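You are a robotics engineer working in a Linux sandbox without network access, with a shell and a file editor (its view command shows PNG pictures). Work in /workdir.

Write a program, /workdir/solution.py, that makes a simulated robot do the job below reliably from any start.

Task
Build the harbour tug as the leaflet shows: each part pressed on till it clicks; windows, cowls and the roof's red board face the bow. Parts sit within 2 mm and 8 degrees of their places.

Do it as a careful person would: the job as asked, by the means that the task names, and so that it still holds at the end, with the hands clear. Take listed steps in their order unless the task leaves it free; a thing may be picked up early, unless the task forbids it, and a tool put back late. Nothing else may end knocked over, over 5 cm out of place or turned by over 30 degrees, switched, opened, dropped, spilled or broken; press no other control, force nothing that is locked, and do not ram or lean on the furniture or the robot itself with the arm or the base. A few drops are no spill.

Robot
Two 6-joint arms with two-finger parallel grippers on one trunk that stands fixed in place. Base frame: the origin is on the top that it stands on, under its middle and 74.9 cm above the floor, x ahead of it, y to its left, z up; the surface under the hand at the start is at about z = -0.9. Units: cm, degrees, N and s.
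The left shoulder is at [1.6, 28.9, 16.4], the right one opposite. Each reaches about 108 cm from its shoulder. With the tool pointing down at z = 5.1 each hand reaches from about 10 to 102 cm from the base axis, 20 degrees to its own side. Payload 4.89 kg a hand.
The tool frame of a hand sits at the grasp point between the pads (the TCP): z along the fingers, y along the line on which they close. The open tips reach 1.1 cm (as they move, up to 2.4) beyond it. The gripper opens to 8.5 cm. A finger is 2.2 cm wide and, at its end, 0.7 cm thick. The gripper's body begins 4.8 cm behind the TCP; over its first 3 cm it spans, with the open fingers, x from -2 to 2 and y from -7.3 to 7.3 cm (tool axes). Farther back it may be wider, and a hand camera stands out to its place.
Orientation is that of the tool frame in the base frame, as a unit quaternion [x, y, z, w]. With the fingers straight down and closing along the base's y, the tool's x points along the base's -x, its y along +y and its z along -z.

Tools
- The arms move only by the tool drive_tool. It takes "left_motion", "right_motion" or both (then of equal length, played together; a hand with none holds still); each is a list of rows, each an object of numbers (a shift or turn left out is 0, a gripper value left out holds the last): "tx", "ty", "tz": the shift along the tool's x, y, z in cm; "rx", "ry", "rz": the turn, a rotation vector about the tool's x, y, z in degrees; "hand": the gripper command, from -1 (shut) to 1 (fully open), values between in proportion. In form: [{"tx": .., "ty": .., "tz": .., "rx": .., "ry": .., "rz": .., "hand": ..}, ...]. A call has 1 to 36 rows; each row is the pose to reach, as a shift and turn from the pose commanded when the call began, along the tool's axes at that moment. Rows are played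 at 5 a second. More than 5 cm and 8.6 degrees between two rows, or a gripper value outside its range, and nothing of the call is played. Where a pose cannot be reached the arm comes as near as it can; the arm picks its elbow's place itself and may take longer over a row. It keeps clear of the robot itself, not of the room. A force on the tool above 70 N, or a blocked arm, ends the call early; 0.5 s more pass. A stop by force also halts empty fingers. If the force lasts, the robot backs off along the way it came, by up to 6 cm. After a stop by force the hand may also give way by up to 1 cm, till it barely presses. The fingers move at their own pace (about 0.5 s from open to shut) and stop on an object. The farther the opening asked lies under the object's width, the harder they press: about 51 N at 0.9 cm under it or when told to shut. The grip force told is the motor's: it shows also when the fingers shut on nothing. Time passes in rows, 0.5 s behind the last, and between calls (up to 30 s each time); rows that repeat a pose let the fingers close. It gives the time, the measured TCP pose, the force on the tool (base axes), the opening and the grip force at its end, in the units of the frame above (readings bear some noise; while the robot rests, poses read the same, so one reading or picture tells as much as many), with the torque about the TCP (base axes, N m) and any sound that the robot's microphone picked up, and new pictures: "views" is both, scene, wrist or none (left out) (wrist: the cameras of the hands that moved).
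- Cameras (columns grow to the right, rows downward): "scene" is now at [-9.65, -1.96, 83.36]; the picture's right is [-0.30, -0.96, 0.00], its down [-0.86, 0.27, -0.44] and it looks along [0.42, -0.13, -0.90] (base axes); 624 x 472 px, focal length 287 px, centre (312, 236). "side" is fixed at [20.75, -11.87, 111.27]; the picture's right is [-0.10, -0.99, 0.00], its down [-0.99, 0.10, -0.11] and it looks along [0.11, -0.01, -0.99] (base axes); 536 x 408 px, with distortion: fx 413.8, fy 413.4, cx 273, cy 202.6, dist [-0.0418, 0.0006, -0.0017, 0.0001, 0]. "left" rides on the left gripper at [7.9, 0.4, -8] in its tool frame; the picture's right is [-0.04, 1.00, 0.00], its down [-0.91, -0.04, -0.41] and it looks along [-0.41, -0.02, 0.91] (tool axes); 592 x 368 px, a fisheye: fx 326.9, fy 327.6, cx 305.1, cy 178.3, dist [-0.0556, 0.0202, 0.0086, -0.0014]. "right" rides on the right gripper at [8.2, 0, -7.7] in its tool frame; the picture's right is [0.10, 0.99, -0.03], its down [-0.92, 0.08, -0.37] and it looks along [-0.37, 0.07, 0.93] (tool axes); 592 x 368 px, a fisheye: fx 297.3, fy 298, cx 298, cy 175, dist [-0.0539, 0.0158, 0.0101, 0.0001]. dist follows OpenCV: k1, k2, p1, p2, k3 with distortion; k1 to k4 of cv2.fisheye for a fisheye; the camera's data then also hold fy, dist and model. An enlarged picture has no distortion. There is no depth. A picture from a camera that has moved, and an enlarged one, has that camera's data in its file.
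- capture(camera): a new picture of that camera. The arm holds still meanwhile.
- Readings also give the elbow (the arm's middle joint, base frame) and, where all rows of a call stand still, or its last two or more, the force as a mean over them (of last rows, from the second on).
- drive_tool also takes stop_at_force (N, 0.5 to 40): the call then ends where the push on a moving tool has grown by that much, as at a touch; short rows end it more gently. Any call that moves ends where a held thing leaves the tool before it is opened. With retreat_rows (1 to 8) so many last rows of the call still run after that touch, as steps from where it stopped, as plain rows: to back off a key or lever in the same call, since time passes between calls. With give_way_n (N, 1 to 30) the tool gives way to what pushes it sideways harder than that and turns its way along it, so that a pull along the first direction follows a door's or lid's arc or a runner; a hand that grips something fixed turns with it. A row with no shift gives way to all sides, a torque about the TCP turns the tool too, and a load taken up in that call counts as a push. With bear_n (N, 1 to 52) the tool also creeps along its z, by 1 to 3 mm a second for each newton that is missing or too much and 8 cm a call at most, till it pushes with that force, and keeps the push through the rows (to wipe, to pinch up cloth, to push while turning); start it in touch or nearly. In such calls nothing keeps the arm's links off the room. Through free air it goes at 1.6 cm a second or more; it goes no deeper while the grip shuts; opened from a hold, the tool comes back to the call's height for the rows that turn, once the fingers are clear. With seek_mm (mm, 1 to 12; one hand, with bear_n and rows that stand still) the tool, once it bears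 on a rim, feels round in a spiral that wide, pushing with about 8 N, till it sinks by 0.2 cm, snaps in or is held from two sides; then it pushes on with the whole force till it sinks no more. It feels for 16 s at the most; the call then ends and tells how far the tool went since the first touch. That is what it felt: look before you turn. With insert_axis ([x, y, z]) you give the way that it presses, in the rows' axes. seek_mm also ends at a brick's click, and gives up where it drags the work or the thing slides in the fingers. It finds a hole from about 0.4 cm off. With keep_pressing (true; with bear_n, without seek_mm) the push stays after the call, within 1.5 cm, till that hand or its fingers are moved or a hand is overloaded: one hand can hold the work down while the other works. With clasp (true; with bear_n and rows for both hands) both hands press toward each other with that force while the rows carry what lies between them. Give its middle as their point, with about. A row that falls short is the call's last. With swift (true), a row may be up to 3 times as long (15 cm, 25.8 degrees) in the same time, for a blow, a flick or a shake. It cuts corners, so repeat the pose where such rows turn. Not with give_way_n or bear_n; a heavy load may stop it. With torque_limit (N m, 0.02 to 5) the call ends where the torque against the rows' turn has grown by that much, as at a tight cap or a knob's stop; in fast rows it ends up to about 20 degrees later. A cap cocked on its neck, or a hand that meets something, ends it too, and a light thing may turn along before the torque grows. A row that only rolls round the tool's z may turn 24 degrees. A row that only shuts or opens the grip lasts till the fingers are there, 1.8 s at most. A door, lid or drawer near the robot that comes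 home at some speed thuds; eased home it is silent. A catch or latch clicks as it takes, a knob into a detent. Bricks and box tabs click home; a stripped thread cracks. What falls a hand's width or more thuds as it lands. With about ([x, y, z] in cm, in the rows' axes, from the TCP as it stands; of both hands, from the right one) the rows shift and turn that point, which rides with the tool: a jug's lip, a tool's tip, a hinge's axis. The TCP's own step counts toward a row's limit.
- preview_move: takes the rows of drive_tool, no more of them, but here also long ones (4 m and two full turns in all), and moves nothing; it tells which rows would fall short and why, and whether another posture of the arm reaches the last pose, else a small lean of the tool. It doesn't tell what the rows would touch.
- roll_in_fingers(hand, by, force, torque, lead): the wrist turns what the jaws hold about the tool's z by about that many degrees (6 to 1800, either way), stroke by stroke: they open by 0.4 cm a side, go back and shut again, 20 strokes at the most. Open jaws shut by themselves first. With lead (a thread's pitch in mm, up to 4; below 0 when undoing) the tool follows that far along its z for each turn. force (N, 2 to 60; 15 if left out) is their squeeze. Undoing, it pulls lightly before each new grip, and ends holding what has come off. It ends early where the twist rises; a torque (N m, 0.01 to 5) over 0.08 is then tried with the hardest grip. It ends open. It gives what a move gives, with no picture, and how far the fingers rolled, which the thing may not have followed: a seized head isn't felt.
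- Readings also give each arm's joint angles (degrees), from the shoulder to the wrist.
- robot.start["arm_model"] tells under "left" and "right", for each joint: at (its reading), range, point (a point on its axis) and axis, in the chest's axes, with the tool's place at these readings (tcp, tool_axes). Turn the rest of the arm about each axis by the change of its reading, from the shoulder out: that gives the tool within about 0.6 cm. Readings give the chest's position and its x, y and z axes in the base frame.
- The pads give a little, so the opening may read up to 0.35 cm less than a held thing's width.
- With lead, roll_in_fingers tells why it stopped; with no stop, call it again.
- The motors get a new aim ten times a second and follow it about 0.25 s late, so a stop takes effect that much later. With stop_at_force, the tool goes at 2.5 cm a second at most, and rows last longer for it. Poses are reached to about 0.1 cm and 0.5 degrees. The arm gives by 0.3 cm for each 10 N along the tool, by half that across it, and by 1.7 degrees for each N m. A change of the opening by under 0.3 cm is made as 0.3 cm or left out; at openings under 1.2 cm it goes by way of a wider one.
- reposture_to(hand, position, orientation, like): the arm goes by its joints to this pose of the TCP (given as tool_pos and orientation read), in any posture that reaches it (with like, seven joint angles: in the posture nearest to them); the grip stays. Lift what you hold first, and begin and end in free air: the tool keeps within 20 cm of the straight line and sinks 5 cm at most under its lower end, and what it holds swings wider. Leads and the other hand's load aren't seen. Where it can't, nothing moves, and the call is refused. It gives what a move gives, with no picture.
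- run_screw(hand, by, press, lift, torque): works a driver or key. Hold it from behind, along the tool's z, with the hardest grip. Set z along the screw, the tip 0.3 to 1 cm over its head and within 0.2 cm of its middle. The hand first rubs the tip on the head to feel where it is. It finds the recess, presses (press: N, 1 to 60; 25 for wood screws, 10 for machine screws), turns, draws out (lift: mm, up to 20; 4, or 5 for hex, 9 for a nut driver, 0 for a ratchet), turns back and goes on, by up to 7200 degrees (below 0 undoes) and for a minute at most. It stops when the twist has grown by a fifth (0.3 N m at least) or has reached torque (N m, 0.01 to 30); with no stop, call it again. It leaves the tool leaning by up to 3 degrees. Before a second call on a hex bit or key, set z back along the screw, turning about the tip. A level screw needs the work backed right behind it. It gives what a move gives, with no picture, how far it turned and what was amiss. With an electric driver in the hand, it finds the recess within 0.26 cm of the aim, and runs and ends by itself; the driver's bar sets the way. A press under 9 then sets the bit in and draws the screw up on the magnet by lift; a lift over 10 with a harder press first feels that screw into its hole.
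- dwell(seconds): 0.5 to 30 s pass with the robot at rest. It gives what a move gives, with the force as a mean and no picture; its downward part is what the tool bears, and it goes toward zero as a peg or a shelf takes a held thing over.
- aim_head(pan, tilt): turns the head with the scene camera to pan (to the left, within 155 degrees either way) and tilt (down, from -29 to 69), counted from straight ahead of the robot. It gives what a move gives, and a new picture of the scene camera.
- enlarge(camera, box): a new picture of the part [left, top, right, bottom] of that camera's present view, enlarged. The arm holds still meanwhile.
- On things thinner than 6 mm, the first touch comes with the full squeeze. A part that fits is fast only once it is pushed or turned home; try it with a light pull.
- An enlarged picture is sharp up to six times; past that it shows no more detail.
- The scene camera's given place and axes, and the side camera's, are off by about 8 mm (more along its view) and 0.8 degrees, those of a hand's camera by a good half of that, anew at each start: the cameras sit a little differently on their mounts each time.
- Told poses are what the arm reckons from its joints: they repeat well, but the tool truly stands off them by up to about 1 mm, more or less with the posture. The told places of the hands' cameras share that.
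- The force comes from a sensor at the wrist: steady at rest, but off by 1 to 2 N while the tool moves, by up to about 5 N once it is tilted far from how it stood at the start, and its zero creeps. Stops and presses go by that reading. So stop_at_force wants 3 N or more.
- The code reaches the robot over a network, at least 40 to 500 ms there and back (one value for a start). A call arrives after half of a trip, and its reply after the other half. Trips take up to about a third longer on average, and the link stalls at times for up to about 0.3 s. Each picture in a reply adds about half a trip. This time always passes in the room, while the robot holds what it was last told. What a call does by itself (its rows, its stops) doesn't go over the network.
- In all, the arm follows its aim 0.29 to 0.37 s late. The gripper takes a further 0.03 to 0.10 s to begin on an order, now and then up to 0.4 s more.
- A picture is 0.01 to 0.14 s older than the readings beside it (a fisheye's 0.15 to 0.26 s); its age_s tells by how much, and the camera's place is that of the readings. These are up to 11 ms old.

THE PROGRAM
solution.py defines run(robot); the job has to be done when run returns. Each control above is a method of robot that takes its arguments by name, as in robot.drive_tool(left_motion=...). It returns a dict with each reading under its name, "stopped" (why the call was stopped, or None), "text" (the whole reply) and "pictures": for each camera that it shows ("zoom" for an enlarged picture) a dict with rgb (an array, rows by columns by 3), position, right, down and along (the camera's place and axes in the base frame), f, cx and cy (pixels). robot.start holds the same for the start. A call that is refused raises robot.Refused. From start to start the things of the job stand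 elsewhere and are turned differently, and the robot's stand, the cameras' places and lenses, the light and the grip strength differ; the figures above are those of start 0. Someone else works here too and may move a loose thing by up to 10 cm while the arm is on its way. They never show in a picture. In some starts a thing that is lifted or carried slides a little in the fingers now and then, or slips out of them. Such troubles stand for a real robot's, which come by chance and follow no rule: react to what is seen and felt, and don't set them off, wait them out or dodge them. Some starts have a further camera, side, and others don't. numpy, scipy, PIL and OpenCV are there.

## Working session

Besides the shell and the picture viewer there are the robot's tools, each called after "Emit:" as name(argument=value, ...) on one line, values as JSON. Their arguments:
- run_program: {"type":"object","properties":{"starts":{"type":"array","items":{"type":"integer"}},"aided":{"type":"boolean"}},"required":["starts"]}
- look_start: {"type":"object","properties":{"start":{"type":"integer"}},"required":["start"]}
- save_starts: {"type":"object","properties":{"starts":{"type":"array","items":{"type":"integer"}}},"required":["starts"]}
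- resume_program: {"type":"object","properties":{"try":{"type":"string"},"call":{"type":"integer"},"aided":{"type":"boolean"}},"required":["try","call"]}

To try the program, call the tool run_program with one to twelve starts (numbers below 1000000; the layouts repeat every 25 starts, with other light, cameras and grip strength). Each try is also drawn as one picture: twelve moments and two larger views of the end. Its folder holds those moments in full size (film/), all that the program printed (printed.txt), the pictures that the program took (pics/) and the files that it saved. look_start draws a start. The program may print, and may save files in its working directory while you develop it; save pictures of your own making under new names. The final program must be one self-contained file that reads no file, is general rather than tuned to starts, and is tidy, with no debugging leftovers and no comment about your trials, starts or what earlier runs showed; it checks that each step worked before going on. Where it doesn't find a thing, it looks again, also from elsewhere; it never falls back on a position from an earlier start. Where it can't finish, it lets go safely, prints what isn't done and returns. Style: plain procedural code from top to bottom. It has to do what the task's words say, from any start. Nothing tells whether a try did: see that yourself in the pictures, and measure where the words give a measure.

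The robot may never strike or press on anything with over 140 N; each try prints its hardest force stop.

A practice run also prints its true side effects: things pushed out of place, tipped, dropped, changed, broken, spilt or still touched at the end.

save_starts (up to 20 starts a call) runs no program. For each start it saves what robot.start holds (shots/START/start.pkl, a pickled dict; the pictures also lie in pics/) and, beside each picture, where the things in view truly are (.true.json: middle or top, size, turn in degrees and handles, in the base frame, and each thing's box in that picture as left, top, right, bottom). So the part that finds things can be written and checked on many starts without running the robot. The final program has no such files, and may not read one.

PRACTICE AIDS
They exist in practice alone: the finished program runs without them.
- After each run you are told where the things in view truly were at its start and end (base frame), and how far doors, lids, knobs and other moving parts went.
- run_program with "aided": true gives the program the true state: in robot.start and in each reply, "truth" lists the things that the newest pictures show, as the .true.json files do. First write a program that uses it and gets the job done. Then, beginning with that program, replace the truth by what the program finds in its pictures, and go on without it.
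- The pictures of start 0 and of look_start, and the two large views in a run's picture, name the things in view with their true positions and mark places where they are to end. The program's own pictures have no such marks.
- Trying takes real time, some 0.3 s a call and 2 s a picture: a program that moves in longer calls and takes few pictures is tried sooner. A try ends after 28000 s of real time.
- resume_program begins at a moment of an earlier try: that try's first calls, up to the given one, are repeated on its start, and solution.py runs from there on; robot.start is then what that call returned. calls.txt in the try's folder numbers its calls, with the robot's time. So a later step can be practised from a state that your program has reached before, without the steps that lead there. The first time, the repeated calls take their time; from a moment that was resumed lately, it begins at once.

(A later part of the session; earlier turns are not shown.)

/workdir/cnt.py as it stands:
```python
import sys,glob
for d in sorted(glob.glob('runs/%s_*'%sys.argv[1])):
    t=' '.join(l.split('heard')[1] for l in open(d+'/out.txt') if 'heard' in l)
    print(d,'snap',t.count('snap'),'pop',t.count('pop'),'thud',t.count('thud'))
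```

Emit:
run_program(starts=[167,168,169,170,171,172,173,174,175,176,177,178])

```text
start 167: the program ran to its end; ended at 1663 s after 727 calls; force stops 0; side effects: none; picture: runs/043_start167/film.png
truly, at the start (base frame, cm): deckhouse middle [46.4, 0.7, 1.5], turned 106.0 degrees; towing winch middle [53.1, 35.5, 1.0], turned 63.0 degrees; engine hatch middle [43.1, -15.7, 0.8], turned -20.0 degrees; lifeboat middle [23.4, 38.9, 1.0], turned -43.0 degrees; anchor windlass middle [45.3, -37.3, 0.7], turned 39.0 degrees; wheelhouse middle [37.0, -31.7, 1.5], turned 26.0 degrees; wheelhouse roof middle [39.3, -44.2, 0.7], turned 155.0 degrees; signal mast middle [45.1, 17.9, 0.3], turned 144.0 degrees; roof beacon middle [52.9, -35.0, 0.1], turned -1.0 degrees; smokestack middle [17.4, 35.9, 0.4], turned -87.0 degrees; smokestack crown middle [42.2, 46.3, -0.4], turned -128.0 degrees; bollard middle [48.3, 26.4, 0.6], turned 36.0 degrees; bollard middle [31.4, 32.4, 0.6], turned -19.0 degrees; bollard middle [32.3, -34.2, 0.6], turned -155.0 degrees; life raft middle [25.6, 26.6, 0.6], turned 56.0 degrees; life raft middle [43.2, -29.1, 0.6], turned 62.0 degrees
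truly, at the end (base frame, cm): deckhouse middle [31.2, -4.3, 5.5], turned -90.0 degrees; towing winch middle [31.1, 5.5, 5.4], turned -89.0 degrees; engine hatch middle [31.1, 9.8, 4.8], turned 90.0 degrees; lifeboat middle [31.1, 9.8, 6.2], turned -90.0 degrees; anchor windlass middle [31.2, -14.3, 5.1], turned 91.0 degrees; wheelhouse middle [31.2, -8.7, 8.2], turned -90.0 degrees; wheelhouse roof middle [31.2, -8.7, 10.1], turned -90.0 degrees; signal mast middle [31.2, -7.3, 14.3], turned -90.0 degrees; roof beacon middle [31.2, -10.2, 11.4], turned -131.0 degrees; smokestack middle [31.1, -3.2, 8.8], turned 98.0 degrees; smokestack crown middle [31.1, -3.2, 11.0], turned 60.0 degrees; bollard middle [32.8, 13.6, 5.0], turned 126.0 degrees; bollard middle [31.2, -17.7, 5.0], turned 0.0 degrees; bollard middle [29.2, 13.6, 5.0], turned -152.0 degrees; life raft middle [35.4, 0.0, 5.0], turned 90.0 degrees; life raft middle [26.8, -0.1, 5.0], turned 90.0 degrees
Trying again: the life raft slipped out of the fingers.
Trying again: the windlass slipped out of the fingers.
Going on: the smokestack cannot be grasped.
The tug is built.

start 168: the program ran to its end; ended at 1678 s after 800 calls; force stops 0; side effects: none; picture: runs/043_start168/film.png
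truly, at the start (base frame, cm): deckhouse middle [46.0, 5.8, 2.1], turned 88.0 degrees; towing winch middle [40.1, 36.4, 2.0], turned -51.0 degrees; engine hatch middle [44.3, -9.3, 1.4], turned -74.0 degrees; lifeboat middle [39.0, 43.0, 1.6], turned 111.0 degrees; anchor windlass middle [17.5, -17.0, 0.4], turned -107.0 degrees; wheelhouse middle [6.3, -16.7, 1.2], turned -74.0 degrees; wheelhouse roof middle [45.2, -36.1, 1.3], turned 142.0 degrees; signal mast middle [45.9, 52.9, 0.4], turned 107.0 degrees; roof beacon middle [39.0, -32.8, 1.1], turned 82.0 degrees; smokestack middle [37.0, 52.0, 1.1], turned 169.0 degrees; smokestack crown middle [57.4, 29.4, 0.2], turned 163.0 degrees; bollard middle [35.1, 37.6, 1.1], turned 143.0 degrees; bollard middle [22.6, -37.0, 1.1], turned 117.0 degrees; bollard middle [26.7, -34.9, 1.1], turned -23.0 degrees; life raft middle [22.2, 19.5, 0.3], turned 74.0 degrees; life raft middle [29.6, -39.9, 0.3], turned 85.0 degrees
truly, at the end (base frame, cm): deckhouse middle [32.0, 4.3, 6.3], turned -92.0 degrees; towing winch middle [32.4, 14.5, 6.1], turned -92.0 degrees; engine hatch middle [32.5, 19.0, 5.5], turned 88.0 degrees; lifeboat middle [32.5, 19.0, 7.0], turned 88.0 degrees; anchor windlass middle [31.6, -6.0, 5.8], turned -92.0 degrees; wheelhouse middle [31.8, -0.3, 9.1], turned -92.0 degrees; wheelhouse roof middle [31.8, -0.3, 11.0], turned -92.0 degrees; signal mast middle [31.9, 1.2, 15.4], turned -93.0 degrees; roof beacon middle [31.8, -1.8, 12.4], turned -63.0 degrees; smokestack middle [32.0, 5.5, 9.7], turned -76.0 degrees; smokestack crown middle [32.0, 5.5, 12.0], turned -169.0 degrees; bollard middle [31.5, -9.6, 5.7], turned -137.0 degrees; bollard middle [30.8, 23.1, 5.7], turned 178.0 degrees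; bollard middle [34.6, 22.9, 5.7], turned 119.0 degrees; life raft middle [36.6, 8.6, 5.8], turned 88.0 degrees; life raft middle [27.7, 8.9, 5.8], turned -92.0 degrees
Trying again: the fingers did not close on the life raft.
The tug is built.

start 169: the program ran to its end; ended at 2070 s after 850 calls; force stops 0; side effects: none; picture: runs/043_start169/film.png
truly, at the start (base frame, cm): deckhouse middle [43.5, -0.4, 2.5], turned 92.0 degrees; towing winch middle [30.9, 38.3, 2.4], turned -144.0 degrees; engine hatch middle [41.9, -12.9, 1.8], turned 3.0 degrees; lifeboat middle [3.4, 26.2, 1.1], turned -73.0 degrees; anchor windlass middle [37.2, -48.1, 0.9], turned 113.0 degrees; wheelhouse middle [22.3, -34.5, 2.5], turned -47.0 degrees; wheelhouse roof middle [35.6, -34.7, 1.7], turned -23.0 degrees; signal mast middle [28.3, 32.8, 1.3], turned 89.0 degrees; roof beacon middle [49.0, -44.3, 0.7], turned 140.0 degrees; smokestack middle [45.5, 11.8, 2.3], turned 59.0 degrees; smokestack crown middle [19.3, 46.5, 0.6], turned -165.0 degrees; bollard middle [44.4, 20.0, 1.6], turned 160.0 degrees; bollard middle [48.8, 36.4, 0.7], turned -2.0 degrees; bollard middle [18.4, -26.1, 0.7], turned -50.0 degrees; life raft middle [37.7, 44.5, 0.7], turned 158.0 degrees; life raft middle [26.1, -45.8, 0.7], turned -21.0 degrees
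truly, at the end (base frame, cm): deckhouse middle [29.3, -3.0, 6.7], turned -88.0 degrees; towing winch middle [28.8, 7.3, 6.6], turned 92.0 degrees; engine hatch middle [28.7, 11.8, 6.0], turned -88.0 degrees; lifeboat middle [28.7, 11.8, 7.5], turned 92.0 degrees; anchor windlass middle [29.7, -13.3, 6.3], turned 92.0 degrees; wheelhouse middle [29.4, -7.5, 9.5], turned -88.0 degrees; wheelhouse roof middle [29.4, -7.5, 11.5], turned -88.0 degrees; signal mast middle [29.4, -6.0, 15.9], turned -88.0 degrees; roof beacon middle [29.5, -9.0, 12.9], turned -85.0 degrees; smokestack middle [29.2, -1.8, 10.1], turned -171.0 degrees; smokestack crown middle [29.2, -1.8, 12.5], turned -145.0 degrees; bollard middle [29.8, -16.9, 6.2], turned -9.0 degrees; bollard middle [30.4, 15.9, 6.2], turned 155.0 degrees; bollard middle [26.6, 15.7, 6.2], turned 70.0 degrees; life raft middle [33.6, 1.7, 6.2], turned 92.0 degrees; life raft middle [24.6, 1.3, 6.2], turned -88.0 degrees
Trying again: the hatch does not sit well between the fingers.
The tug is built.

start 170: the program ran to its end; ended at 1556 s after 757 calls; force stops 0; side effects: none; picture: runs/043_start170/film.png
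truly, at the start (base frame, cm): deckhouse middle [43.4, 5.7, 2.2], turned -87.0 degrees; towing winch middle [44.0, 19.0, 2.1], turned -36.0 degrees; engine hatch middle [44.6, -5.4, 1.5], turned 90.0 degrees; lifeboat middle [53.0, 33.5, 0.8], turned -61.0 degrees; anchor windlass middle [18.3, -19.3, 0.6], turned 173.0 degrees; wheelhouse middle [41.0, -26.9, 2.2], turned -101.0 degrees; wheelhouse roof middle [20.3, -43.3, 0.5], turned -17.0 degrees; signal mast middle [25.8, 45.6, 1.1], turned -56.0 degrees; roof beacon middle [18.7, -4.0, 0.4], turned -171.0 degrees; smokestack middle [42.7, 28.9, 2.1], turned 152.0 degrees; smokestack crown middle [45.4, 55.6, 0.4], turned 55.0 degrees; bollard middle [46.3, 39.0, 1.3], turned -157.0 degrees; bollard middle [33.1, 53.6, 0.4], turned -61.0 degrees; bollard middle [37.8, -33.1, 1.3], turned 144.0 degrees; life raft middle [20.9, 32.2, 1.3], turned -48.0 degrees; life raft middle [32.6, -23.8, 1.3], turned 114.0 degrees
truly, at the end (base frame, cm): deckhouse middle [29.3, 5.1, 6.2], turned -88.0 degrees; towing winch middle [29.0, 14.7, 6.1], turned 91.0 degrees; engine hatch middle [28.9, 19.0, 5.5], turned 92.0 degrees; lifeboat middle [28.9, 19.0, 6.9], turned -88.0 degrees; anchor windlass middle [29.6, -4.7, 5.8], turned 92.0 degrees; wheelhouse middle [29.4, 0.7, 8.8], turned -88.0 degrees; wheelhouse roof middle [29.4, 0.7, 10.7], turned -88.0 degrees; signal mast middle [29.4, 2.1, 14.8], turned -88.0 degrees; roof beacon middle [29.4, -0.7, 12.0], turned -55.0 degrees; smokestack middle [29.2, 6.2, 9.4], turned -104.0 degrees; smokestack crown middle [29.2, 6.2, 11.6], turned -38.0 degrees; bollard middle [29.7, -8.1, 5.7], turned 4.0 degrees; bollard middle [30.5, 22.8, 5.7], turned 168.0 degrees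; bollard middle [27.0, 22.7, 5.7], turned -176.0 degrees; life raft middle [33.4, 9.4, 5.7], turned 92.0 degrees; life raft middle [24.9, 9.2, 5.7], turned -88.0 degrees
Trying again: something is in the way of grasping the bollard.
The tug is built.

start 171: the program ran to its end; ended at 1862 s after 856 calls; force stops 0; side effects: none; picture: runs/043_start171/film.png
truly, at the start (base frame, cm): deckhouse middle [45.7, 4.9, 1.4], turned 81.0 degrees; towing winch middle [27.2, 32.1, 1.3], turned 67.0 degrees; engine hatch middle [48.2, -8.8, 0.7], turned -18.0 degrees; lifeboat middle [67.3, 34.0, 0.1], turned 130.0 degrees; anchor windlass middle [46.1, -24.1, 0.7], turned 53.0 degrees; wheelhouse middle [18.9, -7.8, 0.6], turned -1.0 degrees; wheelhouse roof middle [47.8, -39.1, 0.3], turned -67.0 degrees; signal mast middle [35.7, 41.9, 0.3], turned -12.0 degrees; roof beacon middle [43.8, -14.9, 0.5], turned 123.0 degrees; smokestack middle [43.7, 17.8, 1.2], turned -152.0 degrees; smokestack crown middle [31.0, 53.6, -0.4], turned -118.0 degrees; bollard middle [49.4, 52.6, -0.3], turned -16.0 degrees; bollard middle [18.4, 40.7, -0.3], turned 166.0 degrees; bollard middle [36.0, -21.4, 0.5], turned -60.0 degrees; life raft middle [19.6, 26.4, -0.3], turned 70.0 degrees; life raft middle [19.7, -23.7, -0.3], turned 87.0 degrees
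truly, at the end (base frame, cm): deckhouse middle [30.7, 4.0, 5.3], turned -91.0 degrees; towing winch middle [30.9, 13.5, 5.2], turned 89.0 degrees; engine hatch middle [31.0, 17.7, 4.6], turned -91.0 degrees; lifeboat middle [31.0, 17.7, 6.0], turned 89.0 degrees; anchor windlass middle [30.4, -5.6, 4.9], turned -91.0 degrees; wheelhouse middle [30.6, -0.2, 7.9], turned -91.0 degrees; wheelhouse roof middle [30.6, -0.2, 9.7], turned -92.0 degrees; signal mast middle [30.6, 1.1, 13.8], turned 89.0 degrees; roof beacon middle [30.5, -1.6, 11.0], turned 82.0 degrees; smokestack middle [30.7, 5.1, 8.5], turned -37.0 degrees; smokestack crown middle [30.7, 5.1, 10.7], turned -105.0 degrees; bollard middle [29.3, 21.4, 4.8], turned 170.0 degrees; bollard middle [32.8, 21.4, 4.8], turned 111.0 degrees; bollard middle [30.3, -8.9, 4.8], turned -112.0 degrees; life raft middle [34.9, 8.1, 4.8], turned 89.0 degrees; life raft middle [26.6, 8.3, 4.8], turned -91.0 degrees
Trying again: the winch is no longer where it was.
Trying again: the green light slipped out of the fingers.
Trying again: there is no way to grasp the green light.
Trying again: there is no way to grasp the green light.
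Trying again: the green light cannot be drawn clear.
The tug is built.

start 172: the program ran to its end; ended at 1987 s after 869 calls; force stops 0; side effects: none; picture: runs/043_start172/film.png
truly, at the start (base frame, cm): deckhouse middle [43.2, -12.7, 2.1], turned 84.0 degrees; towing winch middle [51.9, 28.4, 1.6], turned 76.0 degrees; engine hatch middle [42.1, -24.4, 1.4], turned -63.0 degrees; lifeboat middle [45.1, 2.1, 1.6], turned 25.0 degrees; anchor windlass middle [19.9, -43.3, 0.5], turned 2.0 degrees; wheelhouse middle [52.1, -40.7, 1.7], turned 116.0 degrees; wheelhouse roof middle [20.4, -50.1, 1.0], turned -74.0 degrees; signal mast middle [35.0, 28.6, 0.9], turned -9.0 degrees; roof beacon middle [48.2, -32.1, 1.1], turned 154.0 degrees; smokestack middle [26.6, 28.4, 1.9], turned 129.0 degrees; smokestack crown middle [48.2, 36.7, 0.2], turned -105.0 degrees; bollard middle [17.7, 20.8, 0.3], turned 167.0 degrees; bollard middle [34.3, 12.2, 1.2], turned 157.0 degrees; bollard middle [29.4, -57.0, 0.3], turned 140.0 degrees; life raft middle [31.6, 17.2, 1.2], turned -129.0 degrees; life raft middle [23.8, -38.0, 1.2], turned -78.0 degrees
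truly, at the end (base frame, cm): deckhouse middle [30.1, -12.8, 6.0], turned -90.0 degrees; towing winch middle [30.1, -3.2, 5.8], turned -90.0 degrees; engine hatch middle [30.0, 1.0, 5.3], turned -90.0 degrees; lifeboat middle [30.0, 1.0, 6.7], turned -90.0 degrees; anchor windlass middle [30.1, -22.5, 5.6], turned 90.0 degrees; wheelhouse middle [30.1, -17.1, 8.6], turned -90.0 degrees; wheelhouse roof middle [30.1, -17.1, 10.4], turned -90.0 degrees; signal mast middle [30.1, -15.7, 14.5], turned 90.0 degrees; roof beacon middle [30.1, -18.5, 11.8], turned -68.0 degrees; smokestack middle [30.1, -11.7, 9.2], turned -69.0 degrees; smokestack crown middle [30.1, -11.7, 11.4], turned -83.0 degrees; bollard middle [31.8, 4.7, 5.5], turned -174.0 degrees; bollard middle [30.1, -25.9, 5.5], turned -12.0 degrees; bollard middle [28.3, 4.7, 5.5], turned -37.0 degrees; life raft middle [34.3, -8.6, 5.5], turned 90.0 degrees; life raft middle [25.9, -8.7, 5.5], turned -90.0 degrees
Trying again: the bollard is no longer where it was.
Trying again: the fingers did not close on the cowl.
Trying again: the fingers did not close on the cowl.
Trying again: the cowl cannot be drawn clear.
Trying again: there is no way to grasp the cowl.
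The tug is built.

start 173: the program ran to its end; ended at 1876 s after 736 calls; force stops 0; side effects: none; picture: runs/043_start173/film.png
truly, at the start (base frame, cm): deckhouse middle [44.8, 3.8, 1.7], turned 88.0 degrees; towing winch middle [35.7, 46.5, 1.6], turned -8.0 degrees; engine hatch middle [44.3, -10.7, 1.0], turned -35.0 degrees; lifeboat middle [40.8, 29.4, 1.2], turned -70.0 degrees; anchor windlass middle [25.8, -38.3, 0.1], turned -127.0 degrees; wheelhouse middle [24.9, -27.1, 1.7], turned -148.0 degrees; wheelhouse roof middle [35.9, -27.1, 0.9], turned 5.0 degrees; signal mast middle [39.6, 37.3, 0.5], turned 79.0 degrees; roof beacon middle [41.2, -20.7, 0.7], turned -153.0 degrees; smokestack middle [45.5, 37.3, 1.5], turned -96.0 degrees; smokestack crown middle [22.9, 45.9, 0.4], turned 17.0 degrees; bollard middle [53.6, 49.3, -0.1], turned -118.0 degrees; bollard middle [48.3, 19.6, 0.8], turned -102.0 degrees; bollard middle [30.0, -39.5, -0.1], turned 170.0 degrees; life raft middle [43.7, 17.6, 0.8], turned -19.0 degrees; life raft middle [38.6, -41.8, -0.1], turned -169.0 degrees
truly, at the end (base frame, cm): deckhouse middle [28.6, 3.8, 5.9], turned -95.0 degrees; towing winch middle [29.5, 14.0, 5.8], turned 85.0 degrees; engine hatch middle [29.9, 18.4, 5.2], turned 85.0 degrees; lifeboat middle [29.9, 18.4, 6.7], turned -95.0 degrees; anchor windlass middle [27.7, -6.4, 5.5], turned 85.0 degrees; wheelhouse middle [28.2, -0.7, 8.7], turned -95.0 degrees; wheelhouse roof middle [28.2, -0.7, 10.6], turned -95.0 degrees; signal mast middle [28.3, 0.8, 15.0], turned -95.0 degrees; roof beacon middle [28.0, -2.2, 12.0], turned -17.0 degrees; smokestack middle [28.7, 5.0, 9.3], turned -101.0 degrees; smokestack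 crown middle [28.7, 5.0, 11.6], turned -33.0 degrees; bollard middle [28.4, 22.5, 5.4], turned 174.0 degrees; bollard middle [32.1, 22.2, 5.4], turned -37.0 degrees; bollard middle [27.3, -10.0, 5.4], turned -97.0 degrees; life raft middle [33.4, 7.9, 5.4], turned 85.0 degrees; life raft middle [24.6, 8.7, 5.4], turned -95.0 degrees
The tug is built.

start 174: the program ran to its end; ended at 1720 s after 805 calls; force stops 0; side effects: none; picture: runs/043_start174/film.png
truly, at the start (base frame, cm): deckhouse middle [45.7, -2.6, 1.6], turned 88.0 degrees; towing winch middle [49.4, 32.3, 1.4], turned -21.0 degrees; engine hatch middle [43.4, -17.3, 0.8], turned 44.0 degrees; lifeboat middle [28.6, 38.8, 1.0], turned 140.0 degrees; anchor windlass middle [45.5, -23.8, 0.8], turned -178.0 degrees; wheelhouse middle [45.0, -54.9, 0.7], turned 134.0 degrees; wheelhouse roof middle [22.4, -50.0, 0.4], turned 92.0 degrees; signal mast middle [20.9, 32.6, 0.2], turned 135.0 degrees; roof beacon middle [22.9, -36.9, 0.6], turned -153.0 degrees; smokestack middle [25.3, 18.7, 1.4], turned -36.0 degrees; smokestack crown middle [29.7, 21.8, 0.5], turned -75.0 degrees; bollard middle [50.5, 24.3, 0.6], turned -106.0 degrees; bollard middle [42.9, 33.4, 0.6], turned -10.0 degrees; bollard middle [19.8, -15.1, -0.2], turned -39.0 degrees; life raft middle [48.7, 14.3, 0.6], turned 56.0 degrees; life raft middle [34.9, -44.7, 0.6], turned -165.0 degrees
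truly, at the end (base frame, cm): deckhouse middle [30.2, -6.5, 5.7], turned -90.0 degrees; towing winch middle [30.2, 3.7, 5.6], turned 90.0 degrees; engine hatch middle [30.1, 8.1, 5.0], turned 91.0 degrees; lifeboat middle [30.1, 8.1, 6.5], turned 90.0 degrees; anchor windlass middle [30.3, -16.8, 5.3], turned 90.0 degrees; wheelhouse middle [30.3, -11.1, 8.5], turned -90.0 degrees; wheelhouse roof middle [30.3, -11.1, 10.4], turned -90.0 degrees; signal mast middle [30.3, -9.6, 14.8], turned -90.0 degrees; roof beacon middle [30.3, -12.5, 11.8], turned 7.0 degrees; smokestack middle [30.2, -5.3, 9.1], turned -17.0 degrees; smokestack crown middle [30.2, -5.3, 11.4], turned -131.0 degrees; bollard middle [32.0, 12.1, 5.2], turned 149.0 degrees; bollard middle [30.3, -20.3, 5.2], turned 10.0 degrees; bollard middle [28.2, 12.0, 5.2], turned -46.0 degrees; life raft middle [34.7, -2.0, 5.2], turned 91.0 degrees; life raft middle [25.8, -2.1, 5.2], turned -90.0 degrees
Trying again: the bollard is no longer where it was.
The tug is built.

start 175: the program ran to its end; ended at 1686 s after 820 calls; force stops 0; side effects: none; picture: runs/043_start175/film.png
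truly, at the start (base frame, cm): deckhouse middle [45.8, -10.0, 1.6], turned 90.0 degrees; towing winch middle [44.0, 1.2, 1.5], turned -19.0 degrees; engine hatch middle [44.8, -21.5, 0.9], turned -90.0 degrees; lifeboat middle [16.0, 23.3, 0.2], turned -96.0 degrees; anchor windlass middle [41.8, -44.5, 0.9], turned 127.0 degrees; wheelhouse middle [18.6, -52.6, 0.7], turned 163.0 degrees; wheelhouse roof middle [48.1, -38.4, 0.8], turned 2.0 degrees; signal mast middle [55.9, 19.3, -0.4], turned 80.0 degrees; roof beacon middle [30.5, -48.5, 0.7], turned -158.0 degrees; smokestack middle [43.8, 30.2, 1.4], turned -85.0 degrees; smokestack crown middle [31.6, 28.2, 0.6], turned 159.0 degrees; bollard middle [20.8, 32.7, -0.2], turned -64.0 degrees; bollard middle [27.5, 20.8, 0.7], turned -72.0 degrees; bollard middle [49.8, -33.4, 0.7], turned -179.0 degrees; life raft middle [33.8, 19.6, 0.7], turned 85.0 degrees; life raft middle [25.1, -48.7, 0.7], turned 45.0 degrees
truly, at the end (base frame, cm): deckhouse middle [31.3, -12.1, 5.8], turned -90.0 degrees; towing winch middle [31.2, -2.0, 5.6], turned -90.0 degrees; engine hatch middle [31.2, 2.5, 5.0], turned 90.0 degrees; lifeboat middle [31.2, 2.5, 6.5], turned -90.0 degrees; anchor windlass middle [31.4, -22.3, 5.3], turned -89.0 degrees; wheelhouse middle [31.4, -16.6, 8.5], turned -90.0 degrees; wheelhouse roof middle [31.4, -16.6, 10.4], turned -90.0 degrees; signal mast middle [31.3, -15.1, 14.8], turned 91.0 degrees; roof beacon middle [31.4, -18.1, 11.8], turned -22.0 degrees; smokestack middle [31.3, -10.9, 9.1], turned 106.0 degrees; smokestack crown middle [31.3, -10.9, 11.4], turned -7.0 degrees; bollard middle [31.4, -25.8, 5.2], turned -129.0 degrees; bollard middle [33.0, 6.4, 5.2], turned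 -55.0 degrees; bollard middle [29.3, 6.4, 5.2], turned -172.0 degrees; life raft middle [35.7, -7.6, 5.3], turned 91.0 degrees; life raft middle [26.9, -7.7, 5.3], turned -90.0 degrees
Trying again: the bollard slipped out of the fingers.
The tug is built.

start 176: the program ran to its end; ended at 1178 s after 443 calls; force stops 0; side effects: none; picture: runs/043_start176/film.png
truly, at the start (base frame, cm): deckhouse middle [43.4, 3.4, 1.9], turned 93.0 degrees; towing winch middle [44.9, 33.6, 1.8], turned 170.0 degrees; engine hatch middle [40.1, -8.0, 1.2], turned 19.0 degrees; lifeboat middle [55.7, 34.8, 0.5], turned 158.0 degrees; anchor windlass middle [22.1, -39.7, 0.3], turned 80.0 degrees; wheelhouse middle [25.3, -20.9, 1.9], turned -117.0 degrees; wheelhouse roof middle [32.0, -47.2, 0.3], turned -52.0 degrees; signal mast middle [39.6, 37.5, 0.8], turned 32.0 degrees; roof beacon middle [23.7, -32.1, 1.0], turned -57.0 degrees; smokestack middle [22.1, 34.0, 1.8], turned -85.0 degrees; smokestack crown middle [50.4, 51.2, 0.1], turned 98.0 degrees; bollard middle [17.1, 46.2, 0.1], turned 51.0 degrees; bollard middle [47.7, 29.4, 1.0], turned 26.0 degrees; bollard middle [42.2, -28.7, 1.0], turned -126.0 degrees; life raft middle [40.8, 21.7, 1.0], turned -62.0 degrees; life raft middle [29.7, -38.6, 0.1], turned -58.0 degrees
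truly, at the end (base frame, cm): deckhouse middle [43.4, 3.4, 1.9], turned 93.0 degrees; towing winch middle [44.9, 33.6, 1.8], turned 170.0 degrees; engine hatch middle [40.1, -8.0, 1.2], turned 19.0 degrees; lifeboat middle [55.7, 34.8, 0.5], turned 158.0 degrees; anchor windlass middle [12.5, -48.0, 0.6], turned 145.0 degrees; wheelhouse middle [25.3, -20.8, 1.9], turned -117.0 degrees; wheelhouse roof middle [32.0, -47.2, 0.3], turned -52.0 degrees; signal mast middle [39.6, 37.6, 0.8], turned 32.0 degrees; roof beacon middle [23.9, -32.0, 1.0], turned 17.0 degrees; smokestack middle [22.3, 34.0, 1.8], turned 0.0 degrees; smokestack crown middle [50.4, 51.2, 0.1], turned 98.0 degrees; bollard middle [27.2, 21.4, 5.5], turned 156.0 degrees; bollard middle [30.8, 21.3, 5.5], turned 168.0 degrees; bollard middle [27.3, -10.1, 5.5], turned -14.0 degrees; life raft middle [32.6, 7.4, 5.5], turned 87.0 degrees; life raft middle [23.9, 7.8, 5.5], turned -93.0 degrees
Trying again: the windlass is no longer where it was.
Trying again: the fingers did not close on the windlass.
Trying again: there is no way to grasp the windlass.
Trying again: the windlass cannot be drawn clear.
Trying again: there is no way to grasp the windlass.
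Trying again: there is no way to grasp the windlass.
Trying again: the windlass cannot be drawn clear.
Not finished: there is no way to grasp the windlass. Not fitted: windlass, hatch, winch, lifeboat, deckhouse, cowl, cowl, red light, green light, wheelhouse, smokestack, roof, crown, mast, beacon.

start 177: the program ran to its end; ended at 1910 s after 870 calls; force stops 0; side effects: none; picture: runs/043_start177/film.png
truly, at the start (base frame, cm): deckhouse middle [40.7, 3.8, 2.1], turned 95.0 degrees; towing winch middle [41.6, 32.2, 1.9], turned -8.0 degrees; engine hatch middle [41.8, -8.9, 1.3], turned -164.0 degrees; lifeboat middle [47.3, 41.0, 1.1], turned 124.0 degrees; anchor windlass middle [20.9, -41.1, 0.4], turned 26.0 degrees; wheelhouse middle [30.5, -21.1, 2.1], turned -173.0 degrees; wheelhouse roof middle [43.9, -34.4, 1.2], turned 100.0 degrees; signal mast middle [34.5, 50.3, 0.0], turned -124.0 degrees; roof beacon middle [46.8, -23.3, 0.2], turned -86.0 degrees; smokestack middle [20.7, 34.6, 1.9], turned 172.0 degrees; smokestack crown middle [39.0, 43.8, 1.0], turned 109.0 degrees; bollard middle [17.8, 44.5, 1.1], turned 32.0 degrees; bollard middle [44.0, 51.2, 0.3], turned -16.0 degrees; bollard middle [12.9, -26.9, 0.3], turned 155.0 degrees; life raft middle [38.9, 51.3, 0.3], turned -81.0 degrees; life raft middle [26.2, -41.5, 0.3], turned 84.0 degrees
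truly, at the end (base frame, cm): deckhouse middle [25.6, 1.7, 6.3], turned -90.0 degrees; towing winch middle [25.6, 11.9, 6.1], turned 90.0 degrees; engine hatch middle [25.6, 16.4, 5.5], turned -91.0 degrees; lifeboat middle [25.6, 16.4, 7.0], turned -90.0 degrees; anchor windlass middle [25.6, -8.7, 5.8], turned 90.0 degrees; wheelhouse middle [25.6, -2.9, 9.1], turned -90.0 degrees; wheelhouse roof middle [25.6, -2.9, 11.0], turned -90.0 degrees; signal mast middle [25.6, -1.4, 15.4], turned -90.0 degrees; roof beacon middle [25.6, -4.4, 12.4], turned -27.0 degrees; smokestack middle [25.6, 2.9, 9.7], turned -110.0 degrees; smokestack crown middle [25.6, 2.9, 12.0], turned -85.0 degrees; bollard middle [27.6, 20.4, 5.7], turned -178.0 degrees; bollard middle [25.5, -12.3, 5.7], turned -23.0 degrees; bollard middle [23.8, 20.5, 5.7], turned 172.0 degrees; life raft middle [30.1, 6.1, 5.7], turned 90.0 degrees; life raft middle [21.1, 6.2, 5.7], turned -90.0 degrees
Trying again: the bollard slipped out of the fingers.
Trying again: the winch is no longer where it was.
The tug is built.

start 178: the program ran to its end; ended at 1753 s after 827 calls; force stops 0; side effects: none; picture: runs/043_start178/film.png
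truly, at the start (base frame, cm): deckhouse middle [43.0, -2.4, 2.2], turned 77.0 degrees; towing winch middle [48.7, 27.6, 2.0], turned 51.0 degrees; engine hatch middle [41.2, -14.3, 1.4], turned 91.0 degrees; lifeboat middle [54.2, 42.7, 0.8], turned 149.0 degrees; anchor windlass middle [47.8, -39.2, 0.6], turned -6.0 degrees; wheelhouse middle [34.5, -47.6, 1.9], turned 100.0 degrees; wheelhouse roof middle [21.5, -29.5, 1.3], turned -127.0 degrees; signal mast middle [39.3, 20.8, 1.0], turned -152.0 degrees; roof beacon middle [42.9, -48.2, 0.4], turned -179.0 degrees; smokestack middle [36.5, 43.6, 1.2], turned -150.0 degrees; smokestack crown middle [35.0, 37.5, 1.2], turned -95.0 degrees; bollard middle [47.7, 16.5, 1.2], turned 44.0 degrees; bollard middle [30.1, 35.4, 1.2], turned -89.0 degrees; bollard middle [27.7, -40.6, 1.2], turned -24.0 degrees; life raft middle [25.5, 40.5, 1.2], turned -124.0 degrees; life raft middle [14.5, -24.8, 0.4], turned -127.0 degrees
truly, at the end (base frame, cm): deckhouse middle [28.1, -4.4, 6.3], turned -95.0 degrees; towing winch middle [28.9, 5.7, 6.2], turned -94.0 degrees; engine hatch middle [29.2, 10.1, 5.6], turned -95.0 degrees; lifeboat middle [29.2, 10.1, 7.1], turned 85.0 degrees; anchor windlass middle [27.2, -14.6, 5.9], turned 85.0 degrees; wheelhouse middle [27.7, -8.9, 9.1], turned -95.0 degrees; wheelhouse roof middle [27.7, -8.9, 11.0], turned -95.0 degrees; signal mast middle [27.8, -7.5, 15.4], turned 87.0 degrees; roof beacon middle [27.6, -10.4, 12.4], turned -118.0 degrees; smokestack middle [28.2, -3.2, 9.7], turned -24.0 degrees; smokestack crown middle [28.2, -3.2, 12.0], turned 97.0 degrees; bollard middle [31.4, 13.9, 5.8], turned 153.0 degrees; bollard middle [27.0, -18.2, 5.8], turned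 16.0 degrees; bollard middle [27.7, 14.2, 5.8], turned -167.0 degrees; life raft middle [24.0, 0.4, 5.8], turned -94.0 degrees; life raft middle [32.8, -0.4, 5.8], turned 86.0 degrees
The tug is built.
```

```bash
cd /workdir && python cnt.py 043; sed -n '/SEAT 5/,$p' runs/043_start176/out.txt | grep -v "travel<" | cut -c1-230 | head -70
```

```text
runs/043_start167 snap 21 pop 1 thud 0
runs/043_start168 snap 20 pop 0 thud 0
runs/043_start169 snap 21 pop 1 thud 0
runs/043_start170 snap 20 pop 0 thud 0
runs/043_start171 snap 20 pop 0 thud 0
runs/043_start172 snap 21 pop 1 thud 0
runs/043_start173 snap 20 pop 0 thud 0
runs/043_start174 snap 20 pop 0 thud 0
runs/043_start175 snap 20 pop 0 thud 0
runs/043_start176 snap 5 pop 0 thud 0
runs/043_start177 snap 20 pop 0 thud 1
runs/043_start178 snap 21 pop 1 thud 0
=====SEAT 5 windlass call 277 cpu 92
photo 62 look<inspect<locate right [ 22.1  -39.71   0.2 ] [ 22.18 -31.13  18.26] [  6. -17. 142. 106. 112.  13.] cpu 93
photo 63 look<inspect<locate right [ 22.1  -39.71   0.2 ] [ 34.43 -39.6   16.04] [ -7.  15. 122.  88. 103. -34.] cpu 93
INSPECT windlass [ 22.1  -39.71   0.2 ] -> [('windlass', array([ 22.13, -39.72,   0.3 ]), np.float64(0.84), 0.81)]
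PLAN fit none windlass [ 22.13 -39.72   0.3 ] [-0.98 -0.   -0.22]
PLAN detour windlass [ 22.13 -39.72   0.3 ] up [-0.98 -0.   -0.22] r 57/45v c-0.6 play 1.2 slant 0.0 w 3.33 from [ 22.52 -37.51   1.94] to [ 37.54 -31.69   3.47]
photo 64 take_hold<pick_up<relay right [ 22.13 -39.72   0.3 ] [ 22.34 -35.11  16.8 ] [ 26.  -0. 147. 104. 133. -36.] cpu 97
   fit take_hold part sup 0.04 d [-0.06 -0.07  0.  ] r [0.  0.  0.2]
!! TROUBLE pick_up the windlass is no longer where it was
photo 65 look<inspect<locate right [ 22.13 -39.72   0.3 ] [ 30.79 -39.46  18.37] [ -2.  -4. 133.  97. 104. -60.] cpu 98
photo 66 look<inspect<locate right [ 22.13 -39.72   0.3 ] [ 18.19 -32.32  18.5 ] [  4. -34. 150. 111. 111.   8.] cpu 98
INSPECT windlass [ 22.13 -39.72   0.3 ] -> []
photo 67 look<scan<locate right [ 22.13 -39.72   0.3 ] [ 22.36 -38.95  38.03] [-11. -35. 121.  74. 100. -40.] cpu 98
SCAN [ 22.13 -39.72   0.3 ] [('green', 17, -29, 87), ('red l', 16, -24, 76), ('roof', 32, -47, 91), ('windl', 19, -46, 69), ('beaco', 24, -32, 62)] HINTS [('winch', 10, -53, 36), ('winch', 12, -53, 37)]
photo 68 look<inspect<locate right [ 18.74 -45.69   0.2 ] [ 27.13 -45.32  18.37] [ -11.  -24.  145.   99.  110. -101.] cpu 100
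photo 69 look<inspect<locate right [ 18.74 -45.69   0.2 ] [ 18.89 -33.41  15.98] [ 28.  -4. 147. 107. 128. -17.] cpu 100
INSPECT windlass [ 18.74 -45.69   0.2 ] -> [('windlass', array([ 18.81, -45.65,   0.27]), np.float64(0.85), 0.79)]
PLAN fit none windlass [ 18.81 -45.65   0.27] [ 0.97  0.   -0.24]
PLAN detour none windlass [ 18.81 -45.65   0.27] [ 0.97  0.   -0.24]
PLAN detour windlass [ 18.81 -45.65   0.27] up [ 0.97  0.   -0.24] r 34/45v c6.6 play 1.8 slant 0.0 w 2.37 from [ 21.11 -44.84   2.69] to [ 36.06 -31.23   4.97]
photo 70 take_hold<pick_up<relay right [ 18.81 -45.65   0.27] [ 18.74 -43.73  17.41] [-24. -20. 150. 104. 114. -29.] cpu 116
   fit take_hold part sup 0.80 d [ 0.   -0.    0.04] r [-0.3 -0.   0.1]
 #303 666.2 approach<take_hold<pick_up r 17 [21.1, -44.86, 2.78] F [1.4, 0.3, -0.5] w 4.2
 #304 667.5 take_hold<pick_up<relay r 2 [21.08, -44.86, 2.76] F [1.2, 0.3, -0.3] w 0.0
 #305 669.0 slide<let_go<take_hold r 4 [21.09, -44.84, 4.33] F [0.5, 0.5, -0.5] w 0.0
!! TROUBLE pick_up the fingers did not close on the windlass
photo 71 look<inspect<locate right [ 18.82 -45.69   0.31] [ 26.38 -41.29  18.23] [ -8.  -5. 138. 100. 113. -31.] cpu 116
photo 72 look<inspect<locate right [ 18.82 -45.69   0.31] [ 19.07 -33.61  16.25] [ 17.  -9. 146. 107. 126.   2.] cpu 116
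INSPECT windlass [ 18.82 -45.69   0.31] -> []
photo 73 look<scan<locate right [ 18.82 -45.69   0.31] [ 19.31 -44.55  38.09] [-19. -49. 127.  74. 106. -78.] cpu 117
SCAN [ 18.82 -45.69   0.31] [('green', 17, -29, 87), ('roof', 32, -47, 91), ('beaco', 24, -32, 62)] HINTS [('winch', 9, -53, 31), ('winch', 6, -53, 23), ('red l', 13, -47, 32)]
photo 74 look<inspect<locate left [33.68 55.71  1.58] [37.65 63.63 20.57] [-49.  17. 107.  85.  90. -20.] cpu 119
photo 75 look<inspect<locate left [33.68 55.71  1.58] [28.82 47.93 20.52] [-49. -28. 145. 126.  92.  11.] cpu 119
INSPECT smokestack [33.68 55.71  1.58] -> []
photo 76 look<inspect<locate left [27.15 58.85  0.51] [26.85 50.27 18.09] [-63. -32. 150. 127.  94.  26.] cpu 129
photo 77 look<inspect<locate left [27.15 58.85  0.51] [38.73 58.46 16.28] [-54.   5. 122.  98. 104.  75.] cpu 130
INSPECT red light [27.15 58.85  0.51] -> []
photo 78 look<inspect<locate right [27.5 -6.7  5.5] [31.95  0.67 23.49] [37. 23. 91. 79. 90. 40.] cpu 133
photo 79 look<inspect<locate right [27.5 -6.7  5.5] [19.32 -6.54 23.84] [ 50.  -4. 121. 119. 104.  22.] cpu 133
INSPECT windlass [27.5 -6.7  5.5] -> []
photo 80 look<survey<locate right [ 23.   -39.52   0.23] [ 32.47 -23.67  39.85] [  1. -18. 105.  67.  98.  64.] cpu 134
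photo 81 look<survey<locate right [ 28.63 -40.77   0.23] [ 38.18 -25.04  39.99] [ -1. -11. 100.  69.  98.  63.] cpu 134
photo 82 look<survey<locate right [ 51.6  -42.03   0.23] [ 51.82 -23.75  39.96] [  2.   4.  87.  82. 102.  64.] cpu 135
photo 83 look<survey<locate right [ 52.86 -19.07   0.23] [37.02 -9.99 40.02] [ 23.  -8. 100.  99.  98.  53.] cpu 135
photo 84 look<survey<locate right [ 29.89 -17.81   0.23] [30.12  0.51 40.08] [38.  6. 83. 69. 96. 71.] cpu 135
photo 85 look<survey<locate right [  6.92 -16.55   0.23] [16.58 -0.52 39.82] [43. -4. 96. 63. 82. 75.] cpu 135
photo 86 look<survey<locate left [8.18 6.42 0.23] [17.28 22.96 40.26] [  4. -30. 117.  60.  68.  -4.] cpu 136
photo 87 look<survey<locate left [31.15  5.16  0.23] [22.04 21.75 40.31] [ 29. -30. 115.  94.  85. -31.] cpu 136
photo 88 look<survey<locate left [54.11  3.9   0.23] [37.91 13.79 40.29] [ 25.  -4.  98. 104.  89.  -5.] cpu 136
photo 89 look<survey<locate left [55.37 26.86  0.23] [36.22 27.23 40.29] [  4. -18. 109. 101.  91.   4.] cpu 137
photo 90 look<survey<locate left [32.41 28.12  0.23] [13.51 28.45 40.24] [  5. -51. 122.  81.  91.   5.] cpu 137
photo 91 look<survey<locate left [ 9.44 29.38  0.23] [27.69 29.51 40.64] [-10. -16. 109.  56.  88.  22.] cpu 137
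photo 92 look<survey<locate left [23.   52.35  0.23] [38.76 42.96 40.53] [-27.  -6.  99.  66. 102.  38.] cpu 137
photo 93 look<survey<locate left [33.67 51.09  0.23] [52.06 50.78 40.6 ] [-35.  10.  82.  62.  92.  59.] cpu 137
photo 94 look<survey<locate left [56.63 49.83  0.23] [56.27 30.77 40.28] [ -8.   1.  91.  94. 100.  82.] cpu 138
SURVEY 14 [('beaco', 24, -32, 63), ('cowl', 38, 46, 76), ('cowl', 28, 30, 65), ('crown', 50, 51, 95), ('deckh', 44, 3, 86), ('green', 16, -29, 87), ('hatch', 40, -8, 75), ('lifeb', 55, 35, 78), ('mast', 40, 37, 72), ('red l', 16, 
photo 95 look<inspect<locate right [27.5 -6.7  5.5] [ 31.7  -13.7   23.81] [ 26.   2. 115. 102.  74. -39.] cpu 170
photo 96 look<inspect<locate right [27.5 -6.7  5.5] [27.62  2.07 23.5 ] [ 53.  28.  86.  78. 105.  -0.] cpu 170
INSPECT windlass [27.5 -6.7  5.5] -> []
photo 97 look<survey<locate right [ 23.   -39.52   0.23] [ 28.28 -30.8   42.66] [  9. -16. 105.  66. 105. -17.] cpu 172
photo 98 look<survey<locate right [ 28.63 -40.77   0.23] [ 33.83 -32.03  42.8 ] [  6. -10. 100.  68. 106. -19.] cpu 173
photo 99 look<survey<locate right [ 51.6  -42.03   0.23] [ 46.98 -33.44  42.94] [ -3.   2.  87.  81. 102.  -0.] cpu 173
photo 100 look<survey<locate right [ 52.86 -19.07   0.23] [ 44.64 -23.93  42.92] [ 3. -2. 91. 86. 83.  2.] cpu 173
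photo 101 look<survey<locate right [ 29.89 -17.81   0.23] [ 39.95 -17.61  42.88] [ 18.   8.  81.  62.  89. -13.] cpu 173
photo 102 look<survey<locate right [  6.92 -16.55   0.23] [12.07 -7.74 42.83] [58. -2. 92. 62. 91. -2.] cpu 174
photo 103 look<survey<locate left [8.18 6.42 0.23] [12.8  15.57 43.52] [ 26. -27. 111.  69.  71.  22.] cpu 174
photo 104 look<survey<locate left [31.15  5.16  0.23] [22.44 10.57 43.27] [ 40. -11.  99.  86.  90.   9.] cpu 175
photo 105 look<survey<locate left [54.11  3.9   0.23] [45.23  9.38 43.35] [20. 10. 79. 87. 83. 19.] cpu 175
photo 106 look<survey<locate left [55.37 26.86  0.23] [46.38 22.11 43.45] [10.  5. 84. 84. 96. 12.] cpu 175
photo 107 look<survey<locate left [32.41 28.12  0.23] [32.15 18.69 43.5 ] [19. -5. 93. 70. 97. 22.] cpu 175
```

```bash
cd /workdir && export OMP_NUM_THREADS=1; sed -n '/SEAT 5/,$p' runs/043_start176/out.txt | grep -v "travel<\|look<survey" | cut -c1-200 | sed -n '42,75p'; rm -f pics/a.png; python vw.py runs/043_start176 420 '[68,69,70,71,73,116]' >/dev/null
```

```text
photo 95 look<inspect<locate right [27.5 -6.7  5.5] [ 31.7  -13.7   23.81] [ 26.   2. 115. 102.  74. -39.] cpu 170
photo 96 look<inspect<locate right [27.5 -6.7  5.5] [27.62  2.07 23.5 ] [ 53.  28.  86.  78. 105.  -0.] cpu 170
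INSPECT windlass [27.5 -6.7  5.5] -> []
SURVEY 16 [('beaco', 24, -32, 66), ('cowl', 28, 30, 65), ('cowl', 38, 46, 84), ('crown', 50, 51, 95), ('crown', 65, -13, 36), ('deckh', 43, 3, 87), ('green', 17, -28, 90), ('hatch', 40, -8, 75), ('lif
photo 112 look<inspect<locate right [ 12.55 -48.07   0.58] [ 21.94 -42.51  23.16] [-12. -19. 140.  89. 115. -35.] cpu 212
photo 113 look<inspect<locate right [ 12.55 -48.07   0.58] [ 23.17 -41.84  16.41] [ -8.   0. 142.  97. 119. -26.] cpu 212
INSPECT windlass [ 12.55 -48.07   0.58] -> [('windlass', array([ 12.5 , -48.03,   0.56]), np.float64(0.72), 0.71)]
PLAN fit none windlass [ 12.5  -48.03   0.56] [-0.02  0.    1.  ]
PLAN detour none windlass [ 12.5  -48.03   0.56] [-0.02  0.    1.  ]
PLAN detour none windlass [ 12.5  -48.03   0.56] [-0.02  0.    1.  ]
PARK right [ 12.5  -48.03   0.56] [ 12.01  -8.68 101.91  93.24  90.    12.01]
PLAN detour none windlass [ 12.5  -48.03   0.56] [-0.02  0.    1.  ]
PLAN detour none windlass [ 12.5  -48.03   0.56] [-0.02  0.    1.  ]
PARK right None [-21.9  -46.02 120.8   74.79  90.   -21.9 ]
!! TROUBLE relay there is no way to grasp the windlass
photo 114 look<inspect<locate right [ 12.5  -48.03   0.56] [ 19.97 -43.63  18.53] [-15. -17. 148. 100. 117. -37.] cpu 265
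photo 115 look<inspect<locate right [ 12.5  -48.03   0.56] [ 23.22 -41.87  16.37] [ -8.   0. 142.  97. 119. -26.] cpu 265
INSPECT windlass [ 12.5  -48.03   0.56] -> [('windlass', array([ 12.51, -48.01,   0.58]), np.float64(0.74), 0.58)]
photo 116 look<inspect<locate right [ 12.51 -48.01   0.58] [ 20.1  -43.59  18.59] [-15. -17. 147. 100. 117. -37.] cpu 269
photo 117 look<inspect<locate right [ 12.51 -48.01   0.58] [ 23.18 -41.83  16.37] [ -8.   0. 142.  97. 119. -26.] cpu 269
INSPECT windlass [ 12.51 -48.01   0.58] -> [('windlass', array([ 12.5 , -48.02,   0.59]), np.float64(0.74), 0.55)]
PLAN fit none windlass [ 12.5  -48.02   0.59] [-0.02  0.    1.  ]
PLAN detour none windlass [ 12.5  -48.02   0.59] [-0.02  0.    1.  ]
PLAN detour none windlass [ 12.5  -48.02   0.59] [-0.02  0.    1.  ]
PARK right [ 12.5  -48.02   0.59] [ 12.01  -8.68 101.91  93.24  90.    12.01]
PLAN detour none windlass [ 12.5  -48.02   0.59] [-0.02  0.    1.  ]
PLAN detour none windlass [ 12.5  -48.02   0.59] [-0.02  0.    1.  ]
PARK right None [-21.9  -46.02 120.8   74.79  90.   -21.9 ]
!! TROUBLE relay there is no way to grasp the windlass
photo 118 look<inspect<locate right [ 12.5  -48.02   0.59] [ 20.01 -43.56  18.6 ] [-15. -17. 147.  99. 117. -37.] cpu 320
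photo 119 look<inspect<locate right [ 12.5  -48.02   0.59] [ 23.03 -41.82  16.39] [ -0.  -5. 145.  98. 120. -51.] cpu 321
INSPECT windlass [ 12.5  -48.02   0.59] -> [('windlass', array([ 12.52, -48.01,   0.62]), np.float64(0.71), 0.54)]
PLAN fit none windlass [ 12.52 -48.01   0.62] [-0.02  0.    1.  ]
PLAN detour none windlass [ 12.52 -48.01   0.62] [-0.02  0.    1.  ]
```

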